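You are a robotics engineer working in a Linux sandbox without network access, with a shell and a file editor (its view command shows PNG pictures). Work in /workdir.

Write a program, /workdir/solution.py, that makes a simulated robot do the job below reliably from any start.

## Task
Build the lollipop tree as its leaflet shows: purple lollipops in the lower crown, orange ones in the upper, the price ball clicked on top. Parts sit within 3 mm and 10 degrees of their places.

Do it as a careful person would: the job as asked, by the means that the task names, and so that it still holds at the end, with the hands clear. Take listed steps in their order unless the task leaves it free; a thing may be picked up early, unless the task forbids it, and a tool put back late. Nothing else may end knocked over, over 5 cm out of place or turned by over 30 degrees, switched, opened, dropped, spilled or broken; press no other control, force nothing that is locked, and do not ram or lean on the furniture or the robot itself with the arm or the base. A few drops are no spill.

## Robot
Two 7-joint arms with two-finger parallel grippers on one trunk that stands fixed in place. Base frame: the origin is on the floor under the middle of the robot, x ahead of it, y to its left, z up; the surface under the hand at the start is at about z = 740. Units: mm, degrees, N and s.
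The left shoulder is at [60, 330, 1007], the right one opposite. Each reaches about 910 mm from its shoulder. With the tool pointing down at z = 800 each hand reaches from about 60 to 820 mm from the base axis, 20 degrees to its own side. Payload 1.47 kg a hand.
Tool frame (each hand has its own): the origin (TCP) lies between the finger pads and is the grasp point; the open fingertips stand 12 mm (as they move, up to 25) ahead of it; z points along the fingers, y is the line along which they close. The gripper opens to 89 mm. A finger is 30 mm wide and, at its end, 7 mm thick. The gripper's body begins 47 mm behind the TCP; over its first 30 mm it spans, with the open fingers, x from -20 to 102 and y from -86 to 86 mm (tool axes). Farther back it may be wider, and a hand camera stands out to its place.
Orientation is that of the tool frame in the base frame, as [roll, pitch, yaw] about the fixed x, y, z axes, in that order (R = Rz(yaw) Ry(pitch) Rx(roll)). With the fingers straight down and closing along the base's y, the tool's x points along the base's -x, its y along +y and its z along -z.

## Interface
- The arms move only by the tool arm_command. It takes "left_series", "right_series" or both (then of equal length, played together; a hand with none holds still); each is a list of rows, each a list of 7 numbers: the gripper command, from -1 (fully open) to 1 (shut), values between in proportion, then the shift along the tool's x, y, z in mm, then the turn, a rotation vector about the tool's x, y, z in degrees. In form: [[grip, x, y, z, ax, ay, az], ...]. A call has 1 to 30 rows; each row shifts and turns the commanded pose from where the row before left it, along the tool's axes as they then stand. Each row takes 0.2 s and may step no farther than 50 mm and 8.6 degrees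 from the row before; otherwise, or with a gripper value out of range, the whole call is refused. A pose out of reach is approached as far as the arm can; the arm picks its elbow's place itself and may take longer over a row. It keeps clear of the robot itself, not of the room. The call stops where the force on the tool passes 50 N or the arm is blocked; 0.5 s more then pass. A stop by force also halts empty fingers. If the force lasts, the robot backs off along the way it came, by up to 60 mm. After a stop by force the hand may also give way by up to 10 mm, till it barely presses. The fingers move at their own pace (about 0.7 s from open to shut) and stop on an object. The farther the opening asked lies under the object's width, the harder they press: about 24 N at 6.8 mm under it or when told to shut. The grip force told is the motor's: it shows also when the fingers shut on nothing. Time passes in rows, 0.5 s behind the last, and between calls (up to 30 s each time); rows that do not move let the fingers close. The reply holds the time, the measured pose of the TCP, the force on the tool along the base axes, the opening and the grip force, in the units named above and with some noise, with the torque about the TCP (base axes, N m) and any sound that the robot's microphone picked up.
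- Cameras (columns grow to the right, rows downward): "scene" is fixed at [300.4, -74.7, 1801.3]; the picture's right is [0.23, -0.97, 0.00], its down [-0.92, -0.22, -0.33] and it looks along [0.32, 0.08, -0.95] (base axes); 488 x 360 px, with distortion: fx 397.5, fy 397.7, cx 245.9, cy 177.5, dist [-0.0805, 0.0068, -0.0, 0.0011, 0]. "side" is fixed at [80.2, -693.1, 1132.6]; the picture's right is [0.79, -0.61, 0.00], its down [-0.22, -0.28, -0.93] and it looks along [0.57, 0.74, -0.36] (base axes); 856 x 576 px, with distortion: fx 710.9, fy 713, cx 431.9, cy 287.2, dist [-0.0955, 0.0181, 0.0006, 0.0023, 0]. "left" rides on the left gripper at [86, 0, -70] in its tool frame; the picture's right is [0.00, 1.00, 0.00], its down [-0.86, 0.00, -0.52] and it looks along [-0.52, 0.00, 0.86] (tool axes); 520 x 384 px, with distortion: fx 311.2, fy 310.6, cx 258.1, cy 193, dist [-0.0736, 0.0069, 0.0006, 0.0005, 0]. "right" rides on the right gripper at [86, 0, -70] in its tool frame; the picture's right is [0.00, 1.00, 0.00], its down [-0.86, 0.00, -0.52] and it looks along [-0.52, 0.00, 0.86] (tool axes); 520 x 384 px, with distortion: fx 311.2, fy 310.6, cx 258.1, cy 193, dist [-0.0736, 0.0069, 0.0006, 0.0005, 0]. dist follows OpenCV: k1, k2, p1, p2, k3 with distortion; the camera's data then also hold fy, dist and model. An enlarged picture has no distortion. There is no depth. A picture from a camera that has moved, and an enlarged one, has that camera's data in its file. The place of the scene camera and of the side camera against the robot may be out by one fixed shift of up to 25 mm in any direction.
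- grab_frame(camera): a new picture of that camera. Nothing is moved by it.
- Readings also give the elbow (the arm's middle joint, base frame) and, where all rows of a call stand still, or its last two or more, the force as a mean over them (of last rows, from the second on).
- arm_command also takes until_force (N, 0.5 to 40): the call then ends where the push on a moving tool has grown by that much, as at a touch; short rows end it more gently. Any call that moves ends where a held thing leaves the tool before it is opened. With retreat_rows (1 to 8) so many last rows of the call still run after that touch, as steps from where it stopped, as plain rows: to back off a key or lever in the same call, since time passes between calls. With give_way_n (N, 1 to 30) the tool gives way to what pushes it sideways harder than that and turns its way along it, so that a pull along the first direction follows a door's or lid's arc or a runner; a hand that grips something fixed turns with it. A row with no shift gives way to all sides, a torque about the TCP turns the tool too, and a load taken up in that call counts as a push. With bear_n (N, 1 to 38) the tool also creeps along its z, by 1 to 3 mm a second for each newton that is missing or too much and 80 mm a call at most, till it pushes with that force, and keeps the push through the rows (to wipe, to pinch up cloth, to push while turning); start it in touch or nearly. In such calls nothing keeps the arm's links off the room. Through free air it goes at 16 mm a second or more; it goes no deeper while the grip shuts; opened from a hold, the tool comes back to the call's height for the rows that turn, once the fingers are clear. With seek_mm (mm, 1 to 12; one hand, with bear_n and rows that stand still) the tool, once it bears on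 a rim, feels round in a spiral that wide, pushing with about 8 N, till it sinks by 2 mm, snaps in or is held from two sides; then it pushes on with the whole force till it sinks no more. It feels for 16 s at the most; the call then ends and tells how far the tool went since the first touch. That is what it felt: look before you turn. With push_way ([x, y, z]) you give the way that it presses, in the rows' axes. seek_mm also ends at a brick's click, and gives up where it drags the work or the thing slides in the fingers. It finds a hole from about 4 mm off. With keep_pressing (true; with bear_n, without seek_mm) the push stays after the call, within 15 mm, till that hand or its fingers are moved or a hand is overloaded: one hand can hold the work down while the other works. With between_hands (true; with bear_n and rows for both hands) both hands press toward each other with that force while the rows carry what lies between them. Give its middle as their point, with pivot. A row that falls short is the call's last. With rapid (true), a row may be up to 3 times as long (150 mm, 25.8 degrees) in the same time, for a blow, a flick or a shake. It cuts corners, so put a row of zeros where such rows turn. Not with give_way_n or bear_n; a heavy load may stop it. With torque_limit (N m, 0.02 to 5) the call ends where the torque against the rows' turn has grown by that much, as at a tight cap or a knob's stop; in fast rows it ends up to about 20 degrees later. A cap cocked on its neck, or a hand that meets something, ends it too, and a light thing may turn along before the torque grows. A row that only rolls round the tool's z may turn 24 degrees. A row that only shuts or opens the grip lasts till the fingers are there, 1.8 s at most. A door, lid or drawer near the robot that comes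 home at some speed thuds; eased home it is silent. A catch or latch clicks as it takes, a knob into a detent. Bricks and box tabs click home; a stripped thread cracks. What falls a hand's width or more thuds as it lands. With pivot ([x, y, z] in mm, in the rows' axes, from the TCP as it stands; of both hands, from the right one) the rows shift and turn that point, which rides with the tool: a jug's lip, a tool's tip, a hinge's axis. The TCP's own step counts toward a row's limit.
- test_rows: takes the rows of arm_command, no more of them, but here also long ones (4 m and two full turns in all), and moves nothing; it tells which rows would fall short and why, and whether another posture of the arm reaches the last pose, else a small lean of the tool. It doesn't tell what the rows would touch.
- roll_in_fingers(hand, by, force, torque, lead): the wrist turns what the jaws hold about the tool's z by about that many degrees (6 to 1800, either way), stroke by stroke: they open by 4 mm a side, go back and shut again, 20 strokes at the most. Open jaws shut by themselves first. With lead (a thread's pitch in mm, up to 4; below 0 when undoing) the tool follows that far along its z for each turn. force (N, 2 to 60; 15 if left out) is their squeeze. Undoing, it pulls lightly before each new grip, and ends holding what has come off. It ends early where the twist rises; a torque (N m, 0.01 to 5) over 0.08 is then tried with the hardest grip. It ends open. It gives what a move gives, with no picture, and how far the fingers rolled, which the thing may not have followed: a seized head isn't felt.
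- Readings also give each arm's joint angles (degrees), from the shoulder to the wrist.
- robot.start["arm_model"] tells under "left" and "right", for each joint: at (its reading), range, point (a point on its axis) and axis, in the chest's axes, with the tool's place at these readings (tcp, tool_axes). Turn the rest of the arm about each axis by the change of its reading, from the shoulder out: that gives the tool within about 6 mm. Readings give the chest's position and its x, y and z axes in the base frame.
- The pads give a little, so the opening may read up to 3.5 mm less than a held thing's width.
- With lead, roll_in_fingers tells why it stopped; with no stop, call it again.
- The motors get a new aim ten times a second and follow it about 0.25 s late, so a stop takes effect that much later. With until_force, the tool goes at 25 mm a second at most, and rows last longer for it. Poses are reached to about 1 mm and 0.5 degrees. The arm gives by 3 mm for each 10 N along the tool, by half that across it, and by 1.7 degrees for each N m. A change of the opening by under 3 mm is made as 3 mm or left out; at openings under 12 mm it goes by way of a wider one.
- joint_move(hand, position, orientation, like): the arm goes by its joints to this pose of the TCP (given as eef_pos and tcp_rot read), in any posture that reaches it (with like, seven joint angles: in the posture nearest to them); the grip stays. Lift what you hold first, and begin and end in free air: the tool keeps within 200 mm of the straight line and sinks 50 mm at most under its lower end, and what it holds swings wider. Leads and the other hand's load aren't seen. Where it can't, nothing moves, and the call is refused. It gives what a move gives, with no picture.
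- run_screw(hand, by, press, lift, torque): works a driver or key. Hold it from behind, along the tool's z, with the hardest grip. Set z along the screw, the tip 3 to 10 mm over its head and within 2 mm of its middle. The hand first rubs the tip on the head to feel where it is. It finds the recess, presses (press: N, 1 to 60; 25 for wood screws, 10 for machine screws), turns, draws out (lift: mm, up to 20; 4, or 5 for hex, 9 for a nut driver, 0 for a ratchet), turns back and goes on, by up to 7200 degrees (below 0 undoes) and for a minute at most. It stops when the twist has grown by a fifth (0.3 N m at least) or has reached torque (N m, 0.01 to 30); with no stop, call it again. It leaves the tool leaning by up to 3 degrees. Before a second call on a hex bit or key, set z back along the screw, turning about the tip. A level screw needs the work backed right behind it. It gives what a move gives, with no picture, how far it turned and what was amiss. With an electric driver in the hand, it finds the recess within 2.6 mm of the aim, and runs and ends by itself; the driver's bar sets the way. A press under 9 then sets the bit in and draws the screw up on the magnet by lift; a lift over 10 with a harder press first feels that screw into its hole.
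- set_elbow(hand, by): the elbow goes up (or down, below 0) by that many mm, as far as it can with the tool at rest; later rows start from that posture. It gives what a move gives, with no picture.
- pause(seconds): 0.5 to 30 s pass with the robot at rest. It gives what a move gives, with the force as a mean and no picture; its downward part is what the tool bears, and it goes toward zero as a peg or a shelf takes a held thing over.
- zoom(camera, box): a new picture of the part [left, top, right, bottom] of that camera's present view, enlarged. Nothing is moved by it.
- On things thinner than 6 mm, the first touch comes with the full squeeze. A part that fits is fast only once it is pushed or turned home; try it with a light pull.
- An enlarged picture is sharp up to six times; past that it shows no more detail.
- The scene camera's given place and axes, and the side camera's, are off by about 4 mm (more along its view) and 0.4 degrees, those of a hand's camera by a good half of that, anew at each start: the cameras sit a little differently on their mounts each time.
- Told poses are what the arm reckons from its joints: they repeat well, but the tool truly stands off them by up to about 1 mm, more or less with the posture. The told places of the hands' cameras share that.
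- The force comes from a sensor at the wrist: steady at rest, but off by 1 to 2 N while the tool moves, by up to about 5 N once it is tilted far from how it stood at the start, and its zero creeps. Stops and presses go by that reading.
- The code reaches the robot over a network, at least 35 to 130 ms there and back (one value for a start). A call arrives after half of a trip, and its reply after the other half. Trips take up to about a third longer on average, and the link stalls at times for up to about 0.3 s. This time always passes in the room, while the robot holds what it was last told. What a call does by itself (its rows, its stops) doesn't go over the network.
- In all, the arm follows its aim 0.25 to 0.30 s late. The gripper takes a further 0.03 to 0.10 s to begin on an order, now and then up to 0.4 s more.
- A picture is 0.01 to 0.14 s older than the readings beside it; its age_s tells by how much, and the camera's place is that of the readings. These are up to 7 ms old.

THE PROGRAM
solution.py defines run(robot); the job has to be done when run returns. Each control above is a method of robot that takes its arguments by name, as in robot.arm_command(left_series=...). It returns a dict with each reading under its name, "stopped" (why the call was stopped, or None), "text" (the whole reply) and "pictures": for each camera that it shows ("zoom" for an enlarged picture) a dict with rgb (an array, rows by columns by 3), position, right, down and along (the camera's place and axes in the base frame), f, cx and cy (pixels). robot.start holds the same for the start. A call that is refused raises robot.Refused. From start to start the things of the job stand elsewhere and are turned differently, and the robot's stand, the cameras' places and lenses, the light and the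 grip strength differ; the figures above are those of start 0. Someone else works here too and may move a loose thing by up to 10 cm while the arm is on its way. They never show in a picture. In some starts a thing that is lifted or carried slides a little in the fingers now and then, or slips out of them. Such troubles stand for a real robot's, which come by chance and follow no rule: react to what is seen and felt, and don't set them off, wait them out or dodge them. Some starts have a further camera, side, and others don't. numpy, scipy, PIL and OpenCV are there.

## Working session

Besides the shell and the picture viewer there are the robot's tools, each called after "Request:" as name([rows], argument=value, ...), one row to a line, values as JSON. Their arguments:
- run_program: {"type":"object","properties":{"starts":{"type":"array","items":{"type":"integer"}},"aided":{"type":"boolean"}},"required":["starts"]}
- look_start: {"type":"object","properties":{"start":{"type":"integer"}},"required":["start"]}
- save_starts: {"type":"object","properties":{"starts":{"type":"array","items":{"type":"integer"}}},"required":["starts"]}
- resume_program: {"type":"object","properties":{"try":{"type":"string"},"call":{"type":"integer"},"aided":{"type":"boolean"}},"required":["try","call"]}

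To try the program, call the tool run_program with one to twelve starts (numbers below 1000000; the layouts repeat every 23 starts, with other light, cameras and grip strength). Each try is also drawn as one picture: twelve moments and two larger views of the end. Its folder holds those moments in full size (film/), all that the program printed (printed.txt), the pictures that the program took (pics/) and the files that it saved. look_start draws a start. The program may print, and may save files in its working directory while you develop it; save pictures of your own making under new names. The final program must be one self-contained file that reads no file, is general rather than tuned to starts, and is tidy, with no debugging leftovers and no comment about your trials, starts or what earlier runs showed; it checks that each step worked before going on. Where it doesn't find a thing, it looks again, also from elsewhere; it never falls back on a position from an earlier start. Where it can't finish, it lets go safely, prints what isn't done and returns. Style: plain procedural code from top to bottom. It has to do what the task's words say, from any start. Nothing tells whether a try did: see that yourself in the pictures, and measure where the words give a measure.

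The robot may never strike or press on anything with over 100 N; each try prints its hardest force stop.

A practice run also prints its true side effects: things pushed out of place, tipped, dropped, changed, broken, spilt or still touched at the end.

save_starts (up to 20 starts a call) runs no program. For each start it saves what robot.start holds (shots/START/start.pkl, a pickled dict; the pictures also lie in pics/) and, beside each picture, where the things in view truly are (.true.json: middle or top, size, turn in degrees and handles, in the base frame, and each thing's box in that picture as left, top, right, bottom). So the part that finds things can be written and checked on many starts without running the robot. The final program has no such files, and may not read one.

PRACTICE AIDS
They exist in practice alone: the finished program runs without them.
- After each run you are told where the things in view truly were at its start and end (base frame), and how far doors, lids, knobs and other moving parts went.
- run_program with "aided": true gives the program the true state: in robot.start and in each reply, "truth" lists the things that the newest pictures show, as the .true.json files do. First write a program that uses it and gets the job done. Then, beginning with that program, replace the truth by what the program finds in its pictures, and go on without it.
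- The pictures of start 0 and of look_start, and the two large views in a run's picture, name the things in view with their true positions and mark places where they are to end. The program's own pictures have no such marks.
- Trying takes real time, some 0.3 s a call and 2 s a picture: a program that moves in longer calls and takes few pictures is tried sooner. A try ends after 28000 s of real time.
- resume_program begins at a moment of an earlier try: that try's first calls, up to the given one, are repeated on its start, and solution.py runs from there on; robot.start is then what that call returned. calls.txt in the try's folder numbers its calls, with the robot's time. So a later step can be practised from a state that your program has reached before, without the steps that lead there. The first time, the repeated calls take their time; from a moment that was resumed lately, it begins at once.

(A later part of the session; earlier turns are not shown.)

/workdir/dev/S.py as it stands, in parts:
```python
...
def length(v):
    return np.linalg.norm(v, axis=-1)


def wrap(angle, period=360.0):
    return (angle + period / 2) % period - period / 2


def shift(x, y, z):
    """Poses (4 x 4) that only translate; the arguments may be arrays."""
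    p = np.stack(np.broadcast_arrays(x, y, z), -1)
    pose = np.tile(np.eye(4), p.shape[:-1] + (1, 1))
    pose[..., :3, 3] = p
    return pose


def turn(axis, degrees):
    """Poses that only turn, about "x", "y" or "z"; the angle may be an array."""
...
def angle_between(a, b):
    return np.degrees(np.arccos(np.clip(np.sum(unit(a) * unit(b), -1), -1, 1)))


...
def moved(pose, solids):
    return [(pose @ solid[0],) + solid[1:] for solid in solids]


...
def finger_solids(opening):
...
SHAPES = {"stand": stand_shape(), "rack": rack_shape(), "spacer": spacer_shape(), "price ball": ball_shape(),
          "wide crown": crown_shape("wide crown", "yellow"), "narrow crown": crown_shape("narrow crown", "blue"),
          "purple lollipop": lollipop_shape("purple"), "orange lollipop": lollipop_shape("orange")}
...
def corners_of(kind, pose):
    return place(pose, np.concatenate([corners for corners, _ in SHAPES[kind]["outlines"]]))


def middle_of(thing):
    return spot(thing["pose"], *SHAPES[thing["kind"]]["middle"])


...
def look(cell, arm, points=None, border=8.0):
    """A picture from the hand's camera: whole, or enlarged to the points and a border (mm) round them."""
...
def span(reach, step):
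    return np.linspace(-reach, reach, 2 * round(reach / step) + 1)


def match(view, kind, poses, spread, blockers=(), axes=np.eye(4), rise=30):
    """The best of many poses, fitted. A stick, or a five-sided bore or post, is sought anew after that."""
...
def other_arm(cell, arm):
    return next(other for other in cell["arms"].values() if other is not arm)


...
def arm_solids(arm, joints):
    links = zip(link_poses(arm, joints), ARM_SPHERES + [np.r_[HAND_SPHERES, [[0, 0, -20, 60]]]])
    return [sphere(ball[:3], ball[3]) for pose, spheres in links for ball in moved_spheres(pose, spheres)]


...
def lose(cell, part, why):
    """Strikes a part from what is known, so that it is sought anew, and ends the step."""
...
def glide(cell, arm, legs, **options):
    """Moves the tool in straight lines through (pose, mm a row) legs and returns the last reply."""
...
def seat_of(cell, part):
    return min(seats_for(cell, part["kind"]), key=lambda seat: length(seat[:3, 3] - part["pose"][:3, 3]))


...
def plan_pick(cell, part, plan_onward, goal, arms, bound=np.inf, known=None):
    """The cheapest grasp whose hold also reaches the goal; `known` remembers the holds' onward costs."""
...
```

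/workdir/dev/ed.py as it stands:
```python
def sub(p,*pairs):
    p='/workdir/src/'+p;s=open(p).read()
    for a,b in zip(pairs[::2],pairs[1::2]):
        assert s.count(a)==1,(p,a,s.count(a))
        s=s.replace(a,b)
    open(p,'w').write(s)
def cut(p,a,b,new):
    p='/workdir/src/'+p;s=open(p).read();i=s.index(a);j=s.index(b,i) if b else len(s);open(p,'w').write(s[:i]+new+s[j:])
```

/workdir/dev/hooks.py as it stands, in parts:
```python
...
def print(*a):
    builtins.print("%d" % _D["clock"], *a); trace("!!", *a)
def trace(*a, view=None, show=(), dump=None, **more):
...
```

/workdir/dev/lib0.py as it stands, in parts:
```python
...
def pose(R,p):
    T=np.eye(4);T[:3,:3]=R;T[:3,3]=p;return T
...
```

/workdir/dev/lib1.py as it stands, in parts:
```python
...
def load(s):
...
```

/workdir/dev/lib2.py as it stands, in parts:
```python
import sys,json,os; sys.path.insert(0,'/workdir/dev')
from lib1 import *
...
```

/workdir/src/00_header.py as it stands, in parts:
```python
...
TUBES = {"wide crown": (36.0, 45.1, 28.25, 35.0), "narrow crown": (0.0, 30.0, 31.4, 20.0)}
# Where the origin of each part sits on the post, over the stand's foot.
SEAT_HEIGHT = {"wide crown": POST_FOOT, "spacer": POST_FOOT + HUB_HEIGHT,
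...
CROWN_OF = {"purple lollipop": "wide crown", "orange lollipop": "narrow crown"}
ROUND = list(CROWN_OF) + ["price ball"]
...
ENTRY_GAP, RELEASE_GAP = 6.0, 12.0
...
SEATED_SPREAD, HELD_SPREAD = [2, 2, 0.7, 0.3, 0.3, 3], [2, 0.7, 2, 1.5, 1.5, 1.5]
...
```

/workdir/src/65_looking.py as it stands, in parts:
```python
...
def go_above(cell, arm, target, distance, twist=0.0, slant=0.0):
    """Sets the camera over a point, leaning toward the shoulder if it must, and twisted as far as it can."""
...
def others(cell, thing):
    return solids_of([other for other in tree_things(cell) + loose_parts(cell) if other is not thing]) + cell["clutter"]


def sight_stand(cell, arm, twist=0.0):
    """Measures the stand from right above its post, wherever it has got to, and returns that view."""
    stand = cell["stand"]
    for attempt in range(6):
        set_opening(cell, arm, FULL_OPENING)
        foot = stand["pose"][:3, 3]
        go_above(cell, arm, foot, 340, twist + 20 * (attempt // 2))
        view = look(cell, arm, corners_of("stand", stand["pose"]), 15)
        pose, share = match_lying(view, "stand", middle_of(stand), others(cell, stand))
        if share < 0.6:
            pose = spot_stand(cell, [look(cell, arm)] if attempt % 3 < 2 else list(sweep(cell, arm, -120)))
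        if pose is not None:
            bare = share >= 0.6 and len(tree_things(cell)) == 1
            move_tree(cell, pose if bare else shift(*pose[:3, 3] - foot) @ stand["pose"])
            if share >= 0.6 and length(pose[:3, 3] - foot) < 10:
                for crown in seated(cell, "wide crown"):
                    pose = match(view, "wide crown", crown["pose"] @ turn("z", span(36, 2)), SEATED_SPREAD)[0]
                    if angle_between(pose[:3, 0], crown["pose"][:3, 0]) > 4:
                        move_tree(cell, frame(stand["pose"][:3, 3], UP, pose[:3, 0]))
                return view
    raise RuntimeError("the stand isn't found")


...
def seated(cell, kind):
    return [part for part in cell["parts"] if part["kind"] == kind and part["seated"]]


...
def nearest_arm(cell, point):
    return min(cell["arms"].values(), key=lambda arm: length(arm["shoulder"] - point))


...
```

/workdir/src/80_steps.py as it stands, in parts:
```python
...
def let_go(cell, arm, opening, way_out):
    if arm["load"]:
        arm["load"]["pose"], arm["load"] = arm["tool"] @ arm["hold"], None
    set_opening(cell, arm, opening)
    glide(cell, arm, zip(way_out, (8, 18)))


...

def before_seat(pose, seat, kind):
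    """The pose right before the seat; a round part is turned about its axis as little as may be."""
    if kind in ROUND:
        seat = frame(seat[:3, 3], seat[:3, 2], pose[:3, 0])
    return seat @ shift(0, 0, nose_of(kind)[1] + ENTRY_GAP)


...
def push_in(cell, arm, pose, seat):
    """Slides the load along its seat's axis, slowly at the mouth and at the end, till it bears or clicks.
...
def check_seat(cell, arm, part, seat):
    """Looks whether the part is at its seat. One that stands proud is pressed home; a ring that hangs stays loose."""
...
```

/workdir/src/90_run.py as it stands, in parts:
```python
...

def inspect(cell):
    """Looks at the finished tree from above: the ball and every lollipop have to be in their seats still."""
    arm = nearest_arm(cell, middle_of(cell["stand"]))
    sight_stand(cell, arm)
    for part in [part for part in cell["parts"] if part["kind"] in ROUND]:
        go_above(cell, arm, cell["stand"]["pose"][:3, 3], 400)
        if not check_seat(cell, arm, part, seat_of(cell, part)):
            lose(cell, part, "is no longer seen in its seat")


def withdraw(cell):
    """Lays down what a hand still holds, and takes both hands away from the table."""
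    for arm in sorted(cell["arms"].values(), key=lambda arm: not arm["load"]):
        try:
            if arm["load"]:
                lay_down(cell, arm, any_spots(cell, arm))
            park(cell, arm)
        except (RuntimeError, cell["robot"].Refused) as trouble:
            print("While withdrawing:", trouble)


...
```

```bash
cd /workdir; cat dev/hooks.py; cat dev/one.py; cat res.sh; cat dev/resume.py; cat dev/ed.py; grep -n '# dev' src/*.py | cut -c1-220; ls runs | tail -40 | tr '\n' ' '; ls shots; cat shots/1/pics/*scene.true.json 2>/dev/null | head -c 900
```

```text
import pickle, time, os, builtins
_D = {"n": 0, "clock": 0, "truth": [], "calls": 0}
def _fmt(a):
    if isinstance(a, np.ndarray) and a.ndim: return "[" + " ".join("%.1f" % v for v in a.ravel()) + "]"
    return "%.2f" % a if isinstance(a, (float, np.floating, np.ndarray)) else str(a)
def print(*a):
    builtins.print("%d" % _D["clock"], *a); trace("!!", *a)
def trace(*a, view=None, show=(), dump=None, **more):
    tag = ""
    os.makedirs("dbg", exist_ok=True)
    if view is not None:
        _D["n"] += 1; tag = " #%d" % _D["n"]
        vs = [dict({k: v[k] for k in ("told", "camera", "lens", "distortion", "fingers")}, colour=v["arm"]["table colour"], hand=v["arm"]["name"])
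              for v in (view if isinstance(view, list) else [view])]
        pickle.dump(dict(label=a[0], views=vs, show=show, truth=_D["truth"], **more), open("dbg/%d.pkl" % _D["n"], "wb"))
    if dump is not None:
        pickle.dump(dict(dump, robot=None, holds={}), open("dbg/cell%d.pkl" % _D["calls"], "wb"))
    open("trace.txt", "a").write("%d/%d " % (_D["clock"], _D["calls"]) + " ".join(map(_fmt, a)) + tag + "\n")
def describe(plan):
    if 'aside' in plan: return 'NUDGE %s %.1f' % (plan['arm']['name'], plan['cost'])
    t = plan['path'][-1]; h = inv(t) @ plan['part']['pose']
    return (f"{plan['arm']['name'][0]} {plan['onward'].__name__[5:].upper() + ' ' if plan['onward'] is not plan_seating else ''}c{plan['cost']:.1f} at {plan['part']['pose'][:2,3].astype(int)} w{plan['width']:.0f}/{plan['opening']:.0f} "
            f"a{np.degrees(np.arctan2(-h[0,2],-h[2,2])):.0f} sk{np.degrees(np.arcsin(h[1,2])):.0f} o{h[[0,2],3].round()} roll{np.degrees(np.arcsin(t[2,1])):.0f}")
def trace_truth(cell, part, seat):
    if "truth" not in cell["robot"].start: return
    T = [t for h in ("left", "right") for t in cell["robot"].grab_frame(camera=h)["truth"]]
    z = -35.4 if part["kind"] in CROWN_OF else -6.1 if part["kind"] == "price ball" else SHAPES[part["kind"]]["middle"][2]
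    m = spot(seat, 0, 0, z)
    T = [t for t in T if part["kind"].split()[-1] in t["name"]]
    if T:
        t = min(T, key=lambda t: length(np.array(t["centre"]) - m))
        trace(" TRUTH", np.array(t["centre"]), t.get("tilt"), "off", (np.array(t["centre"]) - m) @ seat[:3, :3])
def trace_end(cell):
    trace("END", dump=cell)
    for arm in cell["arms"].values():
        if cell["stand"]:
            v = look(cell, arm, place(cell["stand"]["pose"], turned([(70, 0), (95, 110), (60, 215)], 6)))
            cv2.imwrite("end_%s.jpg" % arm["name"], np.clip(v["image"][..., ::-1] * 150, 0, 255).astype(np.uint8))
class dev_wrap:
    def __init__(s, r): s.r = r; s.start = r.start; s.Refused = r.Refused
    def __getattr__(s, name):
        def call(**k):
            rep = getattr(s.r, name)(**k); _D["calls"] += 1
            _D["clock"] = rep.get("clock", _D["clock"]); _D["truth"] = rep.get("truth", _D["truth"])
            if rep.get("heard") or (rep.get("stopped") and "changed by as much" not in rep["stopped"]): trace("  <", name, (rep.get("stopped") or "")[:150], rep.get("heard") or "")
            return rep
        return call
import sys,re
# one line per plan
a=int(sys.argv[2]) if len(sys.argv)>2 else 0; b=int(sys.argv[3]) if len(sys.argv)>3 else 1e9
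out=''
for l in open('/workdir/runs/%s/trace.txt'%sys.argv[1].replace(':','_start')):
    t,r=l.rstrip().split(' ',1);c=int(t.split('/')[0])
    if not a<=c<=b: continue
    w=r.split()
    if w[0] in('PLAN','NOPLAN'): out+='\n'+t+' '+w[1][:3]+(' NOPLAN' if w[0]!='PLAN' else '')
    elif w[0]=='pick': out+=' '+re.sub(r' sk-?0| roll-?0| o\[.*\]| at| w25/37','',r[5:]).replace('  ',' ')
    elif w[0]=='hold' and float(w[1])<.55: out+=' h'+w[1][1:]+w[-1]
    elif w[0]=='confirm' and float(w[-5])<.7: out+=' cf'+w[-5][1:]+w[-1]
    elif w[0]=='seat' and w[1]!='seen': out+=' S'
    elif w[0]=='seat': out+=' seen%s,%s,%.0fd%s'%(w[2][1:],w[5][:-1],float(w[6]),w[-1] if float(w[2])<.6 else '')
    elif w[0]=='miss': out+='.'
    elif w[0]=='out': out+=' out%.1f'%float(w[1])
    elif w[0]=='propped': out+='\n'+t+' '+r
    elif w[0]=='nudged': out+=' '+r
    elif w[0]=='lay': out+=' LAID'
    elif w[0]=='TRUTH': out+=' T'+w[-1][:-1]
    elif w[0]=='REFUSED': out+=' REF'
    elif w[0]=='!!': out+=' !%d %s!'%(c,' '.join(w[1:])[-32:])
    elif w[0]=='<': out+=' <'+' '.join(w[2:])[:60]+'>'
print(out)
#!/bin/bash
# usage: res.sh 017:4 458  -> solution.py that goes on from that dumped cell
cd /workdir; python3 -c "
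import base64,zlib,sys
print('RESUME =',base64.b64encode(zlib.compress(open('runs/%s/dbg/cell%s.pkl'%(sys.argv[1].replace(':','_start'),sys.argv[2]),'rb').read())))" $1 $2 > /tmp/res.py
./build.sh dev/hooks.py /tmp/res.py dev/resume.py $3

# resume from a dumped cell: RESUME = path
_new_cell, _survey = new_cell, survey
def new_cell(robot):
    import base64, zlib
    cell = pickle.loads(zlib.decompress(base64.b64decode(RESUME))); cell["robot"] = robot
    robot.start = dict(robot.start, pictures={h: robot.grab_frame(camera=h)["pictures"][h] for h in ("left", "right")})
    take_readings(cell, robot.pause(seconds=0.5))
    return cell
def survey(cell): pass
def sub(p,*pairs):
    p='/workdir/src/'+p;s=open(p).read()
    for a,b in zip(pairs[::2],pairs[1::2]):
        assert s.count(a)==1,(p,a,s.count(a))
        s=s.replace(a,b)
    open(p,'w').write(s)
def cut(p,a,b,new):
    p='/workdir/src/'+p;s=open(p).read();i=s.index(a);j=s.index(b,i) if b else len(s);open(p,'w').write(s[:i]+new+s[j:])
src/60_motion.py:160:        trace("REFUSED", arm["name"], arm["joints"], joints)  # dev
src/60_motion.py:164:    trace(" leg", arm["name"], joints, arm["joints"] - joints)  # dev
src/65_looking.py:129:    trace("propped", kind, point, share, view=views, show=[(kind, pose)] * int(share > 0), points=points, blockers=blockers, kind=kind)  # dev
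src/80_steps.py:13:    trace("confirm", kind, share, pose[:3, 3] - part["pose"][:3, 3], view=view, show=[(kind, pose)])  # dev
src/80_steps.py:31:        trace("hold", share, (inv(tool) @ best)[:3, 3] - arm["hold"][:3, 3], angle_between(best[:3, 2], pose[:3, 2]), view=view, show=[(kind, best)], prior=pose, tool=tool)  # dev
src/80_steps.py:42:    trace("pick", describe(plan))  # dev
src/80_steps.py:93:    trace("nudged", arm["tool"][:3, 3] - touch[:3, 3], arm["force"])  # dev
src/80_steps.py:115:    trace("lay", plan[0], plan[2][:3, 3])  # dev
src/80_steps.py:143:            trace(" anchor", viewer["name"], anchor["kind"], share, seen[:3, 3] - anchor["pose"][:3, 3], angle_between(seen[:3, 0], anchor["pose"][:3, 0]), view=view, show=[(anchor["kind"], seen, bloc
src/80_steps.py:160:    trace(" sight", share, spot(seen, 0, 0, nose_of(kind)[0]) - spot(pose, 0, 0, nose_of(kind)[0]), angle_between(seen[:3, 2], pose[:3, 2]), angle_between(seen[:3, 0], pose[:3, 0]), view=views, show=[
src/80_steps.py:177:    trace(" seat seen", share, spot(inv(seat) @ pose, *pivot) - pivot, angle_between(pose[:3, 2], seat[:3, 2]), view=views, show=[(kind, pose, blockers)], prior=seat)  # dev
src/80_steps.py:198:        trace(" miss", spot(inv(goal) @ pose, *ends[0]) - ends[0], miss)  # dev
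src/80_steps.py:227:    trace(" pushed", (inv(seat) @ arm["tool"] @ hold)[:3, 3], arm["force"])  # dev
src/80_steps.py:279:        trace("seat", plan[0], joints)  # dev
src/80_steps.py:296:        trace(" out", out)  # dev
src/80_steps.py:300:            trace_truth(cell, part, seat)  # dev
src/80_steps.py:331:            trace("NOPLAN", kind, dump=cell)  # dev
src/80_steps.py:333:        trace("PLAN", kind, describe(plan), dump=cell)  # dev
src/90_run.py:45:    robot = dev_wrap(robot)  # dev
src/90_run.py:64:    trace_end(cell)  # dev
020_start15 021_start16 021_start17 021_start18 021_start19 021_start20 021_start21 021_start22 021_start23 022_start15 022_start17 022_start21 022_start4 023_start21 023_start24 023_start25 023_start26 023_start27 023_start38 023_start44 023_start67 024_start21 024_start28 024_start44 024_start67 025_start44 026_start28 027_start28 028_start29 028_start30 028_start31 028_start32 028_start33 028_start34 028_start35 028_start36 028_start37 028_start39 028_start40 028_start90 0
1
10
11
2
23
24
25
26
27
28
29
3
30
31
32
33
34
4
46
47
48
49
5
50
51
52
53
6
7
8
9
{"time_s": 0.0, "things": [{"name": "black tree stand", "centre": [575.0, -40.0, 817.0], "size": [132.0, 132.0, 154.0], "yaw": -90.0, "tilt": 0, "foot_top_z": [740.0, 894.0], "box": [254, 170, 295, 209]}, {"name": "wide crown", "centre": [687.0, 142.0, 761.0], "size": [92.0, 95.0, 42.0], "yaw": 98.0, "tilt": 0, "foot_top_z": [740.0, 782.0], "box": [223, 124, 252, 150]}, {"name": "lollipop", "centre": [387.0, 100.0, 748.0], "size": [25.0, 24.0, 95.0], "yaw": 143.0, "tilt": 83, "foot_top_z": [730.0, 766.0], "box": [201, 212, 219, 240]}, {"name": "lollipop", "centre": [718.0, 294.0, 748.0], "size": [25.0, 24.0, 95.0], "yaw": 103.0, "tilt": 83, "foot_top_z": [730.0, 766.0], "box": [197, 101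, 204, 113]}, {"name": "lollipop", "centre": [406.0, 329.0, 748.0], "size": [25.0, 24.0, 95.0], "yaw": -45.0, "tilt": 83, "foot_top_z": [730.0, 766.0], "box": [143, 181, 156, 207]}, {"name": "lollipop", "c
```

```bash
cd /workdir && python3 - <<'E'
import pickle,glob,re,json,os
import numpy as np
T={}
for d in glob.glob('shots/*'):
    s=int(d.split('/')[1])
    for f in glob.glob(d+'/pics/*scene.true.json'):
        for t in json.load(open(f))['things']:
            if 'stand' in t['name']: T.setdefault(s%23,t['yaw'])
T.update({12:-130,13:-179,14:-106,16:-89,17:-12,21:-59})
print(T)
w=lambda a:(a+36)%72-36
for d in sorted(glob.glob('runs/0[12]*')):
    fs=sorted(glob.glob(d+'/dbg/cell*.pkl'),key=lambda f:int(re.findall(r'cell(\d+)',f)[0]))
    s=int(d.split('start')[1])
    if not fs or s%23 not in T: continue
    o=[]
    for f in (fs[0],fs[-1]):
        c=pickle.load(open(f,'rb'))
        if not c['stand']: continue
        p=c['stand']['pose'];o.append(w(np.degrees(np.arctan2(p[1,0],p[0,0]))-36-T[s%23]))
    print(d[5:],np.round(o,1),end=' | ')
E
echo; grep anchor runs/023_start25/trace.txt | awk '{print $1,$3,$4,$6,$10}' | tr '\n' ';' | cut -c1-3500
```

```text
{3: -90.0, 0: -172.0, 10: 94.0, 8: -92.0, 5: 166.0, 4: -90.0, 9: -142.0, 2: -90.0, 11: 120.0, 6: 85.0, 7: -177.0, 1: -90.0, 12: -130, 13: -179, 14: -106, 16: -89, 17: -12, 21: -59}
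012_start0 [0.1 0.1] | 012_start1 [-0.1 -0.1] | 012_start2 [-0. -0.] | 012_start3 [-0.2 -0.2] | 017_start4 [-0.3 -0.3] | 017_start5 [-0.1 -0.1] | 017_start6 [0.1 0.1] | 017_start7 [-0.1 -4.6] | 018_start4 [-0.3 -0.3] | 019_start10 [0.2 0.2] | 019_start11 [0.4 0.4] | 019_start8 [-0. -0.] | 019_start9 [0.4 0.4] | 022_start17 [-0.1 -0.1] | 022_start21 [-0.8 -0.8] | 022_start4 [-0.4 -0.4] | 023_start24 [-0.1 -0.1] | 023_start25 [-0.4 -0.4] | 023_start26 [0.1 0.1] | 023_start27 [-0.2 -0.2] | 024_start21 [0.5 0.5] | 024_start28 [-0.4  3. ] | 024_start44 [-1.1 -1.1] | 024_start67 [-0.3 -0.3] | 025_start44 [-1.1 -1.1] | 027_start28 [-0.4 -0.4] | 
140/87 left stand [-0.1 #7;140/88 right stand [0.4 #8;144/91 left stand [-0.3 #11;144/92 right stand [0.2 #12;164/101 left stand [0.2 #15;164/102 right stand [0.2 #16;194/115 left wide 0.99 0.18;194/116 right wide 0.81 0.05;196/119 left wide 0.99 0.20;196/120 right wide 0.81 0.04;214/128 left wide 0.85 0.18;214/129 right wide 0.79 0.07;237/142 left wide 0.88 0.15;237/143 right wide 0.78 0.01;239/146 left wide 0.85 0.21;239/147 right wide 0.79 0.05;254/155 left wide 0.86 0.14;254/156 right wide 0.79 0.03;279/168 left narrow 0.95 0.21;279/169 right narrow 0.89 0.07;281/172 left narrow 0.96 0.12;281/173 right narrow 0.88 0.11;297/183 left narrow 0.95 0.27;297/184 right narrow 0.88 0.09;323/199 left wide 0.83 0.31;323/200 right wide 0.79 0.06;326/203 left wide 0.76 0.22;326/204 right wide 0.80 0.07;337/210 left wide 0.85 1.32;337/211 right wide 0.81 1.23;358/225 left wide 0.80 1.03;358/226 right wide 0.80 1.27;361/229 left wide 0.71 0.95;361/230 right wide 0.80 1.26;371/236 left wide 0.73 2.20;371/237 right wide 0.81 1.47;394/250 left wide 0.64 1.76;394/251 right wide 0.59 1.60;396/254 left wide 0.54 1.59;396/255 right wide 0.30 1.00;396/255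 right narrow 0.63 0.88;407/261 left wide 0.72 1.81;407/262 right wide 0.62 1.53;433/274 left wide 0.67 1.65;433/275 right wide 0.80 1.78;435/278 left wide 0.63 1.77;435/279 right wide 0.80 1.75;445/285 left wide 0.69 2.09;445/286 right wide 0.81 1.51;514/319 right wide 0.67 1.75;514/320 left wide 0.83 1.79;517/323 right wide 0.68 1.43;517/324 left wide 0.81 1.85;527/330 right wide 0.66 3.42;527/331 left wide 0.76 3.82;556/348 left narrow 0.94 2.15;556/349 right narrow 0.88 2.45;559/352 left narrow 0.96 2.16;559/353 right narrow 0.87 2.55;570/359 left narrow 0.92 0.37;570/360 right narrow 0.87 0.32;601/375 right narrow 0.93 0.10;601/376 left narrow 0.93 0.48;603/379 right narrow 0.92 0.22;603/380 left narrow 0.91 0.56;614/386 right narrow 0.76 0.16;614/387 left narrow 0.83 0.51;644/403 left narrow 0.82 0.66;644/404 right narrow 0.85 0.09;646/407 left narrow 0.85 0.65;646/408 right narrow 0.87 0.47;648/411 left narrow 0.86 0.67;648/412 right narrow 0.88 0.42;659/418 left narrow 0.69 1.84;659/419 right narrow 0.86 0.74;688/434 right narrow 0.67 0.10;688/435 left narrow 0.92 0.57;691/438 right narrow 0.93 0.42;691/439 left narrow 0.92 0.70;702/445 right narrow 0.87 1.57;702/446 left narrow 0.93 1.56;778/479 right narrow 0.91 1.93;778/480 left narrow 0.94 1.38;781/483 right narrow 0.93 1.69;781/484 left narrow 0.91 1.50;783/487 right narrow 0.89 1.74;783/488 left narrow 0.93 1.58;793/494 right narrow 0.92 2.58;793/495 left narrow 0.92 2.38;803/502 left narrow 0.91 2.65;803/503 right narrow 0.88 2.67;803/504 left wide 0.88 4.18;803/505 right wide 0.78 3.80;803/506 left wide 0.90 4.14;803/507 right wide 0.77 3.80;803/508 left wide 0.90 4.15;803/509 right wide 0.74 3.73;803/510 left wide 0.90 4.16;803/511 right wide 0.80 3.72;803/512 left wide 0.90 4.15;803/513 right wide 0.80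 3.81;803/514 left narrow 0.93 2.66;803/515 right narrow 0.86 2.62;803/516 left narrow 0.90 2.73;803/517 right narrow 0.88 2.67;803/518 left narrow 0.92 2.77;803/519 right narrow 0.87 2.63;803/520 left narrow 0.91 2.65;803/521 right narrow 0.86 2.68;803/522 left narrow 0.91 2.68;803/523 right narrow 0.88 2.67;
```

```bash
cd /workdir && grep -h -A3 ' pushed' runs/023_start25/trace.txt | grep -v '^--' | grep 'pushed\| out' | cut -c1-90 | paste - - ; sed -n 120,150p src/80_steps.py; sed -n 205,310p src/80_steps.py | cut -c1-170
```

```text
159/96  pushed [0.1 0.5 0.3] [0.1 3.1 11.6]	160/98  out 0.63
209/123  pushed [0.5 -0.2 0.5] [-4.5 1.2 11.4]	210/125  out 0.57
250/150  pushed [-0.1 0.6 0.5] [-4.8 1.9 11.1]	251/152  out 0.25
292/178  pushed [1.3 -0.5 -0.5] [-10.9 1.5 20.3]	294/180  out 0.58
333/206  pushed [0.7 0.4 -0.5] [-0.8 0.8 1.7]	333/207  out -0.51
368/232  pushed [0.4 -0.5 -0.3] [-3.7 0.0 1.7]	368/233  out -0.44
404/257  pushed [-1.1 0.2 -0.8] [-3.3 -3.3 0.8]	404/258  out -0.67
442/281  pushed [0.5 0.5 -0.5] [-2.3 -2.6 0.2]	442/282  out -0.76
524/326  pushed [-0.1 -0.1 -0.0] [0.2 -0.4 -0.5]	524/327  out -0.03
567/355  pushed [-0.7 -0.7 -0.9] [-1.0 0.5 2.9]	567/356  out -0.43
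611/382  pushed [-0.1 -0.3 -1.1] [0.4 0.2 1.1]	611/383  out -0.80
656/414  pushed [0.4 -0.0 -1.1] [0.9 -1.1 0.5]	656/415  out -0.94
699/441  pushed [0.2 -0.4 -1.9] [-0.1 -0.5 0.6]	699/442  out -1.61
790/490  pushed [-0.6 -0.1 -0.1] [0.4 0.0 0.6]	790/491  out -0.13
    confirm(cell, arm, part)


# ---------------------------------------------------------------- building in

def views_at_tree(cell, arm, kind, pose):
    """Enlarged views of a part at the tree by both cameras, each set true on a crown or the stand.

    There are none if neither camera sees the tree where it is known to stand.
    """
    crowns = seated(cell, "narrow crown") + seated(cell, "wide crown")
    anchors = sorted(crowns, key=lambda crown: crown["kind"] != CROWN_OF.get(kind)) + [cell["stand"]]
    focus = place(cell["stand"]["pose"], turned([(10, 100), (10, POST_TOP)], 4))
    focus = np.r_[corners_of(anchors[0]["kind"], anchors[0]["pose"]) if crowns else focus, corners_of(kind, pose)]
    views, anchored = [], False
    for viewer in (arm, other_arm(cell, arm)):
        view = look(cell, viewer, focus)
        if viewer is not arm:
            view["fingers"] += moved(arm["tool"], finger_solids(arm["opening"])) + arm_solids(arm, arm["joints"])[:-1]
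        for anchor in anchors:
            blockers = others(cell, anchor) + moved(pose, SHAPES[kind]["solids"])
            spread = SEATED_SPREAD[:3] + [0.05] * 3 if anchor is cell["stand"] else SEATED_SPREAD
            seen, share = fit([view], anchor["kind"], anchor["pose"], spread, blockers)
            trace(" anchor", viewer["name"], anchor["kind"], share, seen[:3, 3] - anchor["pose"][:3, 3], angle_between(seen[:3, 0], anchor["pose"][:3, 0]), view=view, show=[(anchor["kind"], seen, blockers)])  # dev
            if share > 0.5:
                view["camera"], anchored = anchor["pose"] @ inv(seen) @ view["camera"], True
                break
        if share > 0.5 or viewer is arm:
            views.append(view)
    return views if anchored else []


def push_in(cell, arm, pose, seat):
    """Slides the load along its seat's axis, slowly at the mouth and at the end, till it bears or clicks.

    Returns how far it then stands out of its seat.
    """
    part, hold, unloaded = arm["load"], inv(arm["tool"]) @ pose, arm["force"]
    depth, out = nose_of(part["kind"])[1], (inv(seat) @ pose)[2, 3]
    if part["kind"] in CROWN_OF:
        legs = [(5, [(depth - 6, 1.3), (4, 2.5), (-7, 1.0)])]
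    elif part["kind"] == "price ball":
        legs = [(9, [(2, 1.3)])] + [(30, [(to, 1.0)]) for to in (-8, -12, -16, -20, -24, -28, -32)]
    else:
        legs = [(8, [(depth - 29, 1.8)]), (15, [(6, 3.5), (-6, 1.3)])]
    start = shift(*-out * seat[:3, 2]) @ arm["aim"]
    for force, stretches in legs:
        way = [(shift(*to * seat[:3, 2]) @ start, step) for to, step in stretches if to < out]
        if way:
            reply = glide(cell, arm, way, until_force=force)
            part["clicked"] = any(sound in (reply.get("heard") or "") for sound in ("snap", "click"))
            if reply["stopped"] or part["clicked"] or length(arm["force"] - unloaded) > 28:
                break
    trace(" pushed", (inv(seat) @ arm["tool"] @ hold)[:3, 3], arm["force"])  # dev
    firmly = length(arm["force"] - unloaded) > 25
    if length(arm["aim"][:3, 3] - arm["tool"][:3, 3]) > 1:
        glide(cell, arm, [(arm["tool"], 3)])
    before = arm["hold"]
    measure_hold(cell, arm, free=False)
    out = (inv(seat) @ arm["tool"] @ (hold + arm["hold"] - before))[2, 3]
    part["clicked"] |= firmly and out < 1.5
    return out


def press_home(cell, part, seat):
    """Grips a part that stands proud of its seat and pushes it in; returns the arm that did."""
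    plan = plan_pick(cell, part, plan_pressing, seat, cell["arms"].values())
    if plan is None:
        raise RuntimeError("the %s can't be pressed home" % part["kind"])
    arm, (hover, above, _) = plan["arm"], plan["path"]
    park(cell, other_arm(cell, arm))
    travel(cell, arm, plan["joints"])
    close_on(cell, plan)
    push_in(cell, arm, part["pose"], seat)
    let_go(cell, arm, plan["width"] + RELEASE_GAP, [above, hover])
    return arm


def check_seat(cell, arm, part, seat):
    """Looks whether the part is at its seat. One that stands proud is pressed home; a ring that hangs stays loose."""
    kind = part["kind"]
    for _ in range(3):
        cell["parts"] = [other for other in cell["parts"] if other is not part]
        pose = sight_seat(cell, arm, kind, seat)
        if pose is None:
            return False
        out = (inv(seat) @ pose)[2, 3]
        part.update(pose=pose, seated=kind in ROUND or out < nose_of(kind)[1] - 25)
        cell["parts"].append(part)
        if not part["seated"] or (out < 2.2 and (part["clicked"] or kind != "price ball")):
            return True
        arm = press_home(cell, part, seat)
    raise RuntimeError("the %s isn't seen to go home" % kind)


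def build_in(cell, arm):
    """Takes the load to the next seat and puts it in; tells whether the hold allowed that."""
    part, width = arm["load"], arm["held width"]
    kind = part["kind"]
    depth, offsets = nose_of(kind)[1], [0, 0, 1, -1, 2, -2]
    for _ in range(10):
        plan = plan_seating(cell, arm, part, arm["hold"], width, next_seat(cell, kind))
        if plan is None or not offsets:
            return False
        _, joints, seat = plan
        trace("seat", plan[0], joints)  # dev
        travel(cell, arm, joints)
        hover, planned = arm["aim"], arm["hold"]
        if not measure_hold(cell, arm) and kind not in TUBES:
            return False
        if length((arm["hold"] - planned) @ [0, 0, -80, 1]) > 6:
            continue
        sightline = unit(spot(inv(seat) @ arm["tool"], *CAMERA_PLACE) * [1, 1, 0])
        offset = shift(*2.5 * offsets[0] * sightline) if kind in ROUND else turn("z", 7 * offsets[0])
        pose = line_up(cell, arm, seat @ offset)
        if pose is None:
            glide(cell, arm, [(hover, 10)])
            sight_stand(cell, other_arm(cell, arm))
            park(cell, other_arm(cell, arm))
            continue
        entry = arm["aim"]
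        out = push_in(cell, arm, pose, seat)
        trace(" out", out)  # dev
        if (-3.5 if kind in CROWN_OF else -6) < out < (3.5 if kind in ROUND else depth - 31):
            let_go(cell, arm, width + RELEASE_GAP, [shift(*24 * seat[:3, 2]) @ arm["aim"], hover])
            found = check_seat(cell, arm, part, seat)
            trace_truth(cell, part, seat)  # dev
            if not found:
                lose(cell, part, "isn't seen in its seat")
            return True
        offsets.pop(0)
        glide(cell, arm, [(entry, 4), (hover, 10)])
    return False


def recover(cell, kind):
    """Finds the parts that have gone missing: on the tree, if one was lost near it, or on the table."""
```

```bash
cd /workdir && cat > /tmp/e1.py <<'E'
import sys; sys.path.insert(0,'/workdir/dev')
from ed import *
sub('80_steps.py',
'''def views_at_tree(cell, arm, kind, pose):
''','''def both_views(cell, arm, points):
    """Enlarged views of the points by the arm's own camera and by the other one, which looks past this arm."""
    own, other = look(cell, arm, points), look(cell, other_arm(cell, arm), points)
    other["fingers"] += moved(arm["tool"], finger_solids(arm["opening"])) + arm_solids(arm, arm["joints"])[:-1]
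    return own, other


def views_at_tree(cell, arm, kind, pose):
''',
'''    for viewer in (arm, other_arm(cell, arm)):
        view = look(cell, viewer, focus)
        if viewer is not arm:
            view["fingers"] += moved(arm["tool"], finger_solids(arm["opening"])) + arm_solids(arm, arm["joints"])[:-1]
''','''    for view in both_views(cell, arm, focus):
''',
'trace(" anchor", viewer["name"]','trace(" anchor", view["arm"]["name"]',
'if share > 0.5 or viewer is arm:','if share > 0.5 or view["arm"] is arm:',
'''def before_seat(pose, seat, kind):
''','''def sight_twist(cell, arm, kind):
    """Measures how far the crown for this kind of lollipop is turned within its play on the post; 0 if unseen."""
    def twist_of(pose):
        return wrap(np.degrees(np.arctan2(*(inv(stand) @ pose)[1::-1, 0])), 72)

    crown, stand = seated(cell, CROWN_OF[kind])[0], cell["stand"]["pose"]
    load = moved(arm["tool"] @ arm["hold"], SHAPES[kind]["solids"]) if arm["load"] else []
    poses, blockers = crown["pose"] @ turn("z", span(CROWN_PLAY, 1)), others(cell, crown) + load
    views = both_views(cell, arm, corners_of(crown["kind"], crown["pose"]))
    found = [match(view, crown["kind"], poses, SEATED_SPREAD, blockers) for view in views]
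    trace(" twist", np.array([twist_of(pose) for pose, _ in found]), *[share for _, share in found], view=views, show=[(crown["kind"], found[0][0], blockers)])  # dev
    twists = [twist_of(pose) for pose, share in found if share > 0.5]
    if not twists:
        return 0.0
    change = stand @ turn("z", np.mean(twists) - twist_of(crown["pose"])) @ inv(stand)
    for thing in [crown] + seated(cell, kind):
        thing["pose"] = change @ thing["pose"]
    return np.mean(twists)


def before_seat(pose, seat, kind):
''',
'''def press_home(cell, part, seat):
    """Grips a part that stands proud of its seat and pushes it in; returns the arm that did."""
    plan = plan_pick(cell, part, plan_pressing, seat, cell["arms"].values())
    if plan is None:
        raise RuntimeError("the %s can't be pressed home" % part["kind"])
    arm, (hover, above, _) = plan["arm"], plan["path"]
''','''def leave_in_seat(cell, arm, way_out):
    """Lets go of a part in its seat. With a lollipop, the hand first turns its crown back to the middle of the play."""
    kind, stand = arm["load"]["kind"], cell["stand"]["pose"]
    for _ in range(3 * (kind in CROWN_OF)):
        twist = sight_twist(cell, arm, kind)
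        if abs(twist) < 0.6:
            break
        back, eased = stand @ turn("z", -twist) @ inv(stand), arm["aim"] @ shift(*1.5 * arm["hold"][:3, 2])
        if glide(cell, arm, [(eased, 2), (back @ eased, 1.5), (back @ arm["aim"], 1)], until_force=8)["stopped"]:
            break
        trace(" turned", arm["force"])  # dev
        way_out = back @ way_out
    let_go(cell, arm, arm["held width"] + RELEASE_GAP, way_out)


def press_home(cell, parts):
    """Grips the handiest of these parts on the tree again and seats it anew; returns the arm that did."""
    plans = [plan_pick(cell, part, plan_pressing, seat_of(cell, part), cell["arms"].values()) for part in parts]
    plan = min(filter(None, plans), key=lambda plan: plan["cost"], default=None)
    if plan is None:
        raise RuntimeError("the %s can't be gripped on the tree" % parts[0]["kind"])
    arm, part, (hover, above, _) = plan["arm"], plan["part"], plan["path"]
''',
'''    push_in(cell, arm, part["pose"], seat)
    let_go(cell, arm, plan["width"] + RELEASE_GAP, [above, hover])
''','''    push_in(cell, arm, part["pose"], seat_of(cell, part))
    leave_in_seat(cell, arm, [above, hover])
''',
'arm = press_home(cell, part, seat)','arm = press_home(cell, [part])',
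'''            let_go(cell, arm, width + RELEASE_GAP, [shift(*24 * seat[:3, 2]) @ arm["aim"], hover])
            found = check_seat(cell, arm, part, seat)
''','''            leave_in_seat(cell, arm, [shift(*24 * seat[:3, 2]) @ arm["aim"], hover])
            found = check_seat(cell, arm, part, seat_of(cell, part) if kind in CROWN_OF else seat)
''')
sub('00_header.py','''# Where the origin of each part''','''# How far a crown can turn on the post, to either side.
CROWN_PLAY = 8.0
# Where the origin of each part''')
sub('65_looking.py','''    stand = cell["stand"]
    for attempt in range(6):''','''    stand, known = cell["stand"], middle_of(cell["stand"])
    for attempt in range(6):''',
'''                    if angle_between(pose[:3, 0], crown["pose"][:3, 0]) > 4:
''','''                    twist = angle_between(pose[:3, 0], crown["pose"][:3, 0])
                    if twist > CROWN_PLAY or length(middle_of(stand) - known) > 5:
''')
cut('90_run.py','def inspect(cell):','def withdraw','''def inspect(cell):
    """Looks at the finished tree from above, and tells whether all sits right. A turned crown is set straight."""
    arm = nearest_arm(cell, middle_of(cell["stand"]))
    sight_stand(cell, arm)
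    go_above(cell, arm, cell["stand"]["pose"][:3, 3], 400)
    askew = [kind for kind in CROWN_OF if abs(sight_twist(cell, arm, kind)) > 1.6]
    for part in [part for part in cell["parts"] if part["kind"] in ROUND]:
        go_above(cell, arm, cell["stand"]["pose"][:3, 3], 400)
        if not check_seat(cell, arm, part, seat_of(cell, part)):
            lose(cell, part, "is no longer seen in its seat")
    trace("INSPECTED", askew, dump=cell)  # dev
    for kind in askew:
        press_home(cell, seated(cell, kind))
    return not askew


''')
sub('90_run.py','''                inspect(cell)
                inspected = True
''','''                inspected = inspect(cell)
''')
E
python3 /tmp/e1.py && ./build.sh dev/hooks.py && python3 - <<'E'
s=open('/workdir/dev/one.py').read()
s=s.replace("    elif w[0]=='lay'","    elif w[0]=='twist': out+=' tw%s,%s(%s %s)'%(w[1][1:],w[2][:-1],w[3][1:3],w[4][1:3])\n    elif w[0]=='INSPECTED': out+='\\n'+t+' '+r\n    elif w[0]=='lay'")
open('/workdir/dev/one.py','w').write(s)
E
```

```text
(no output)
```

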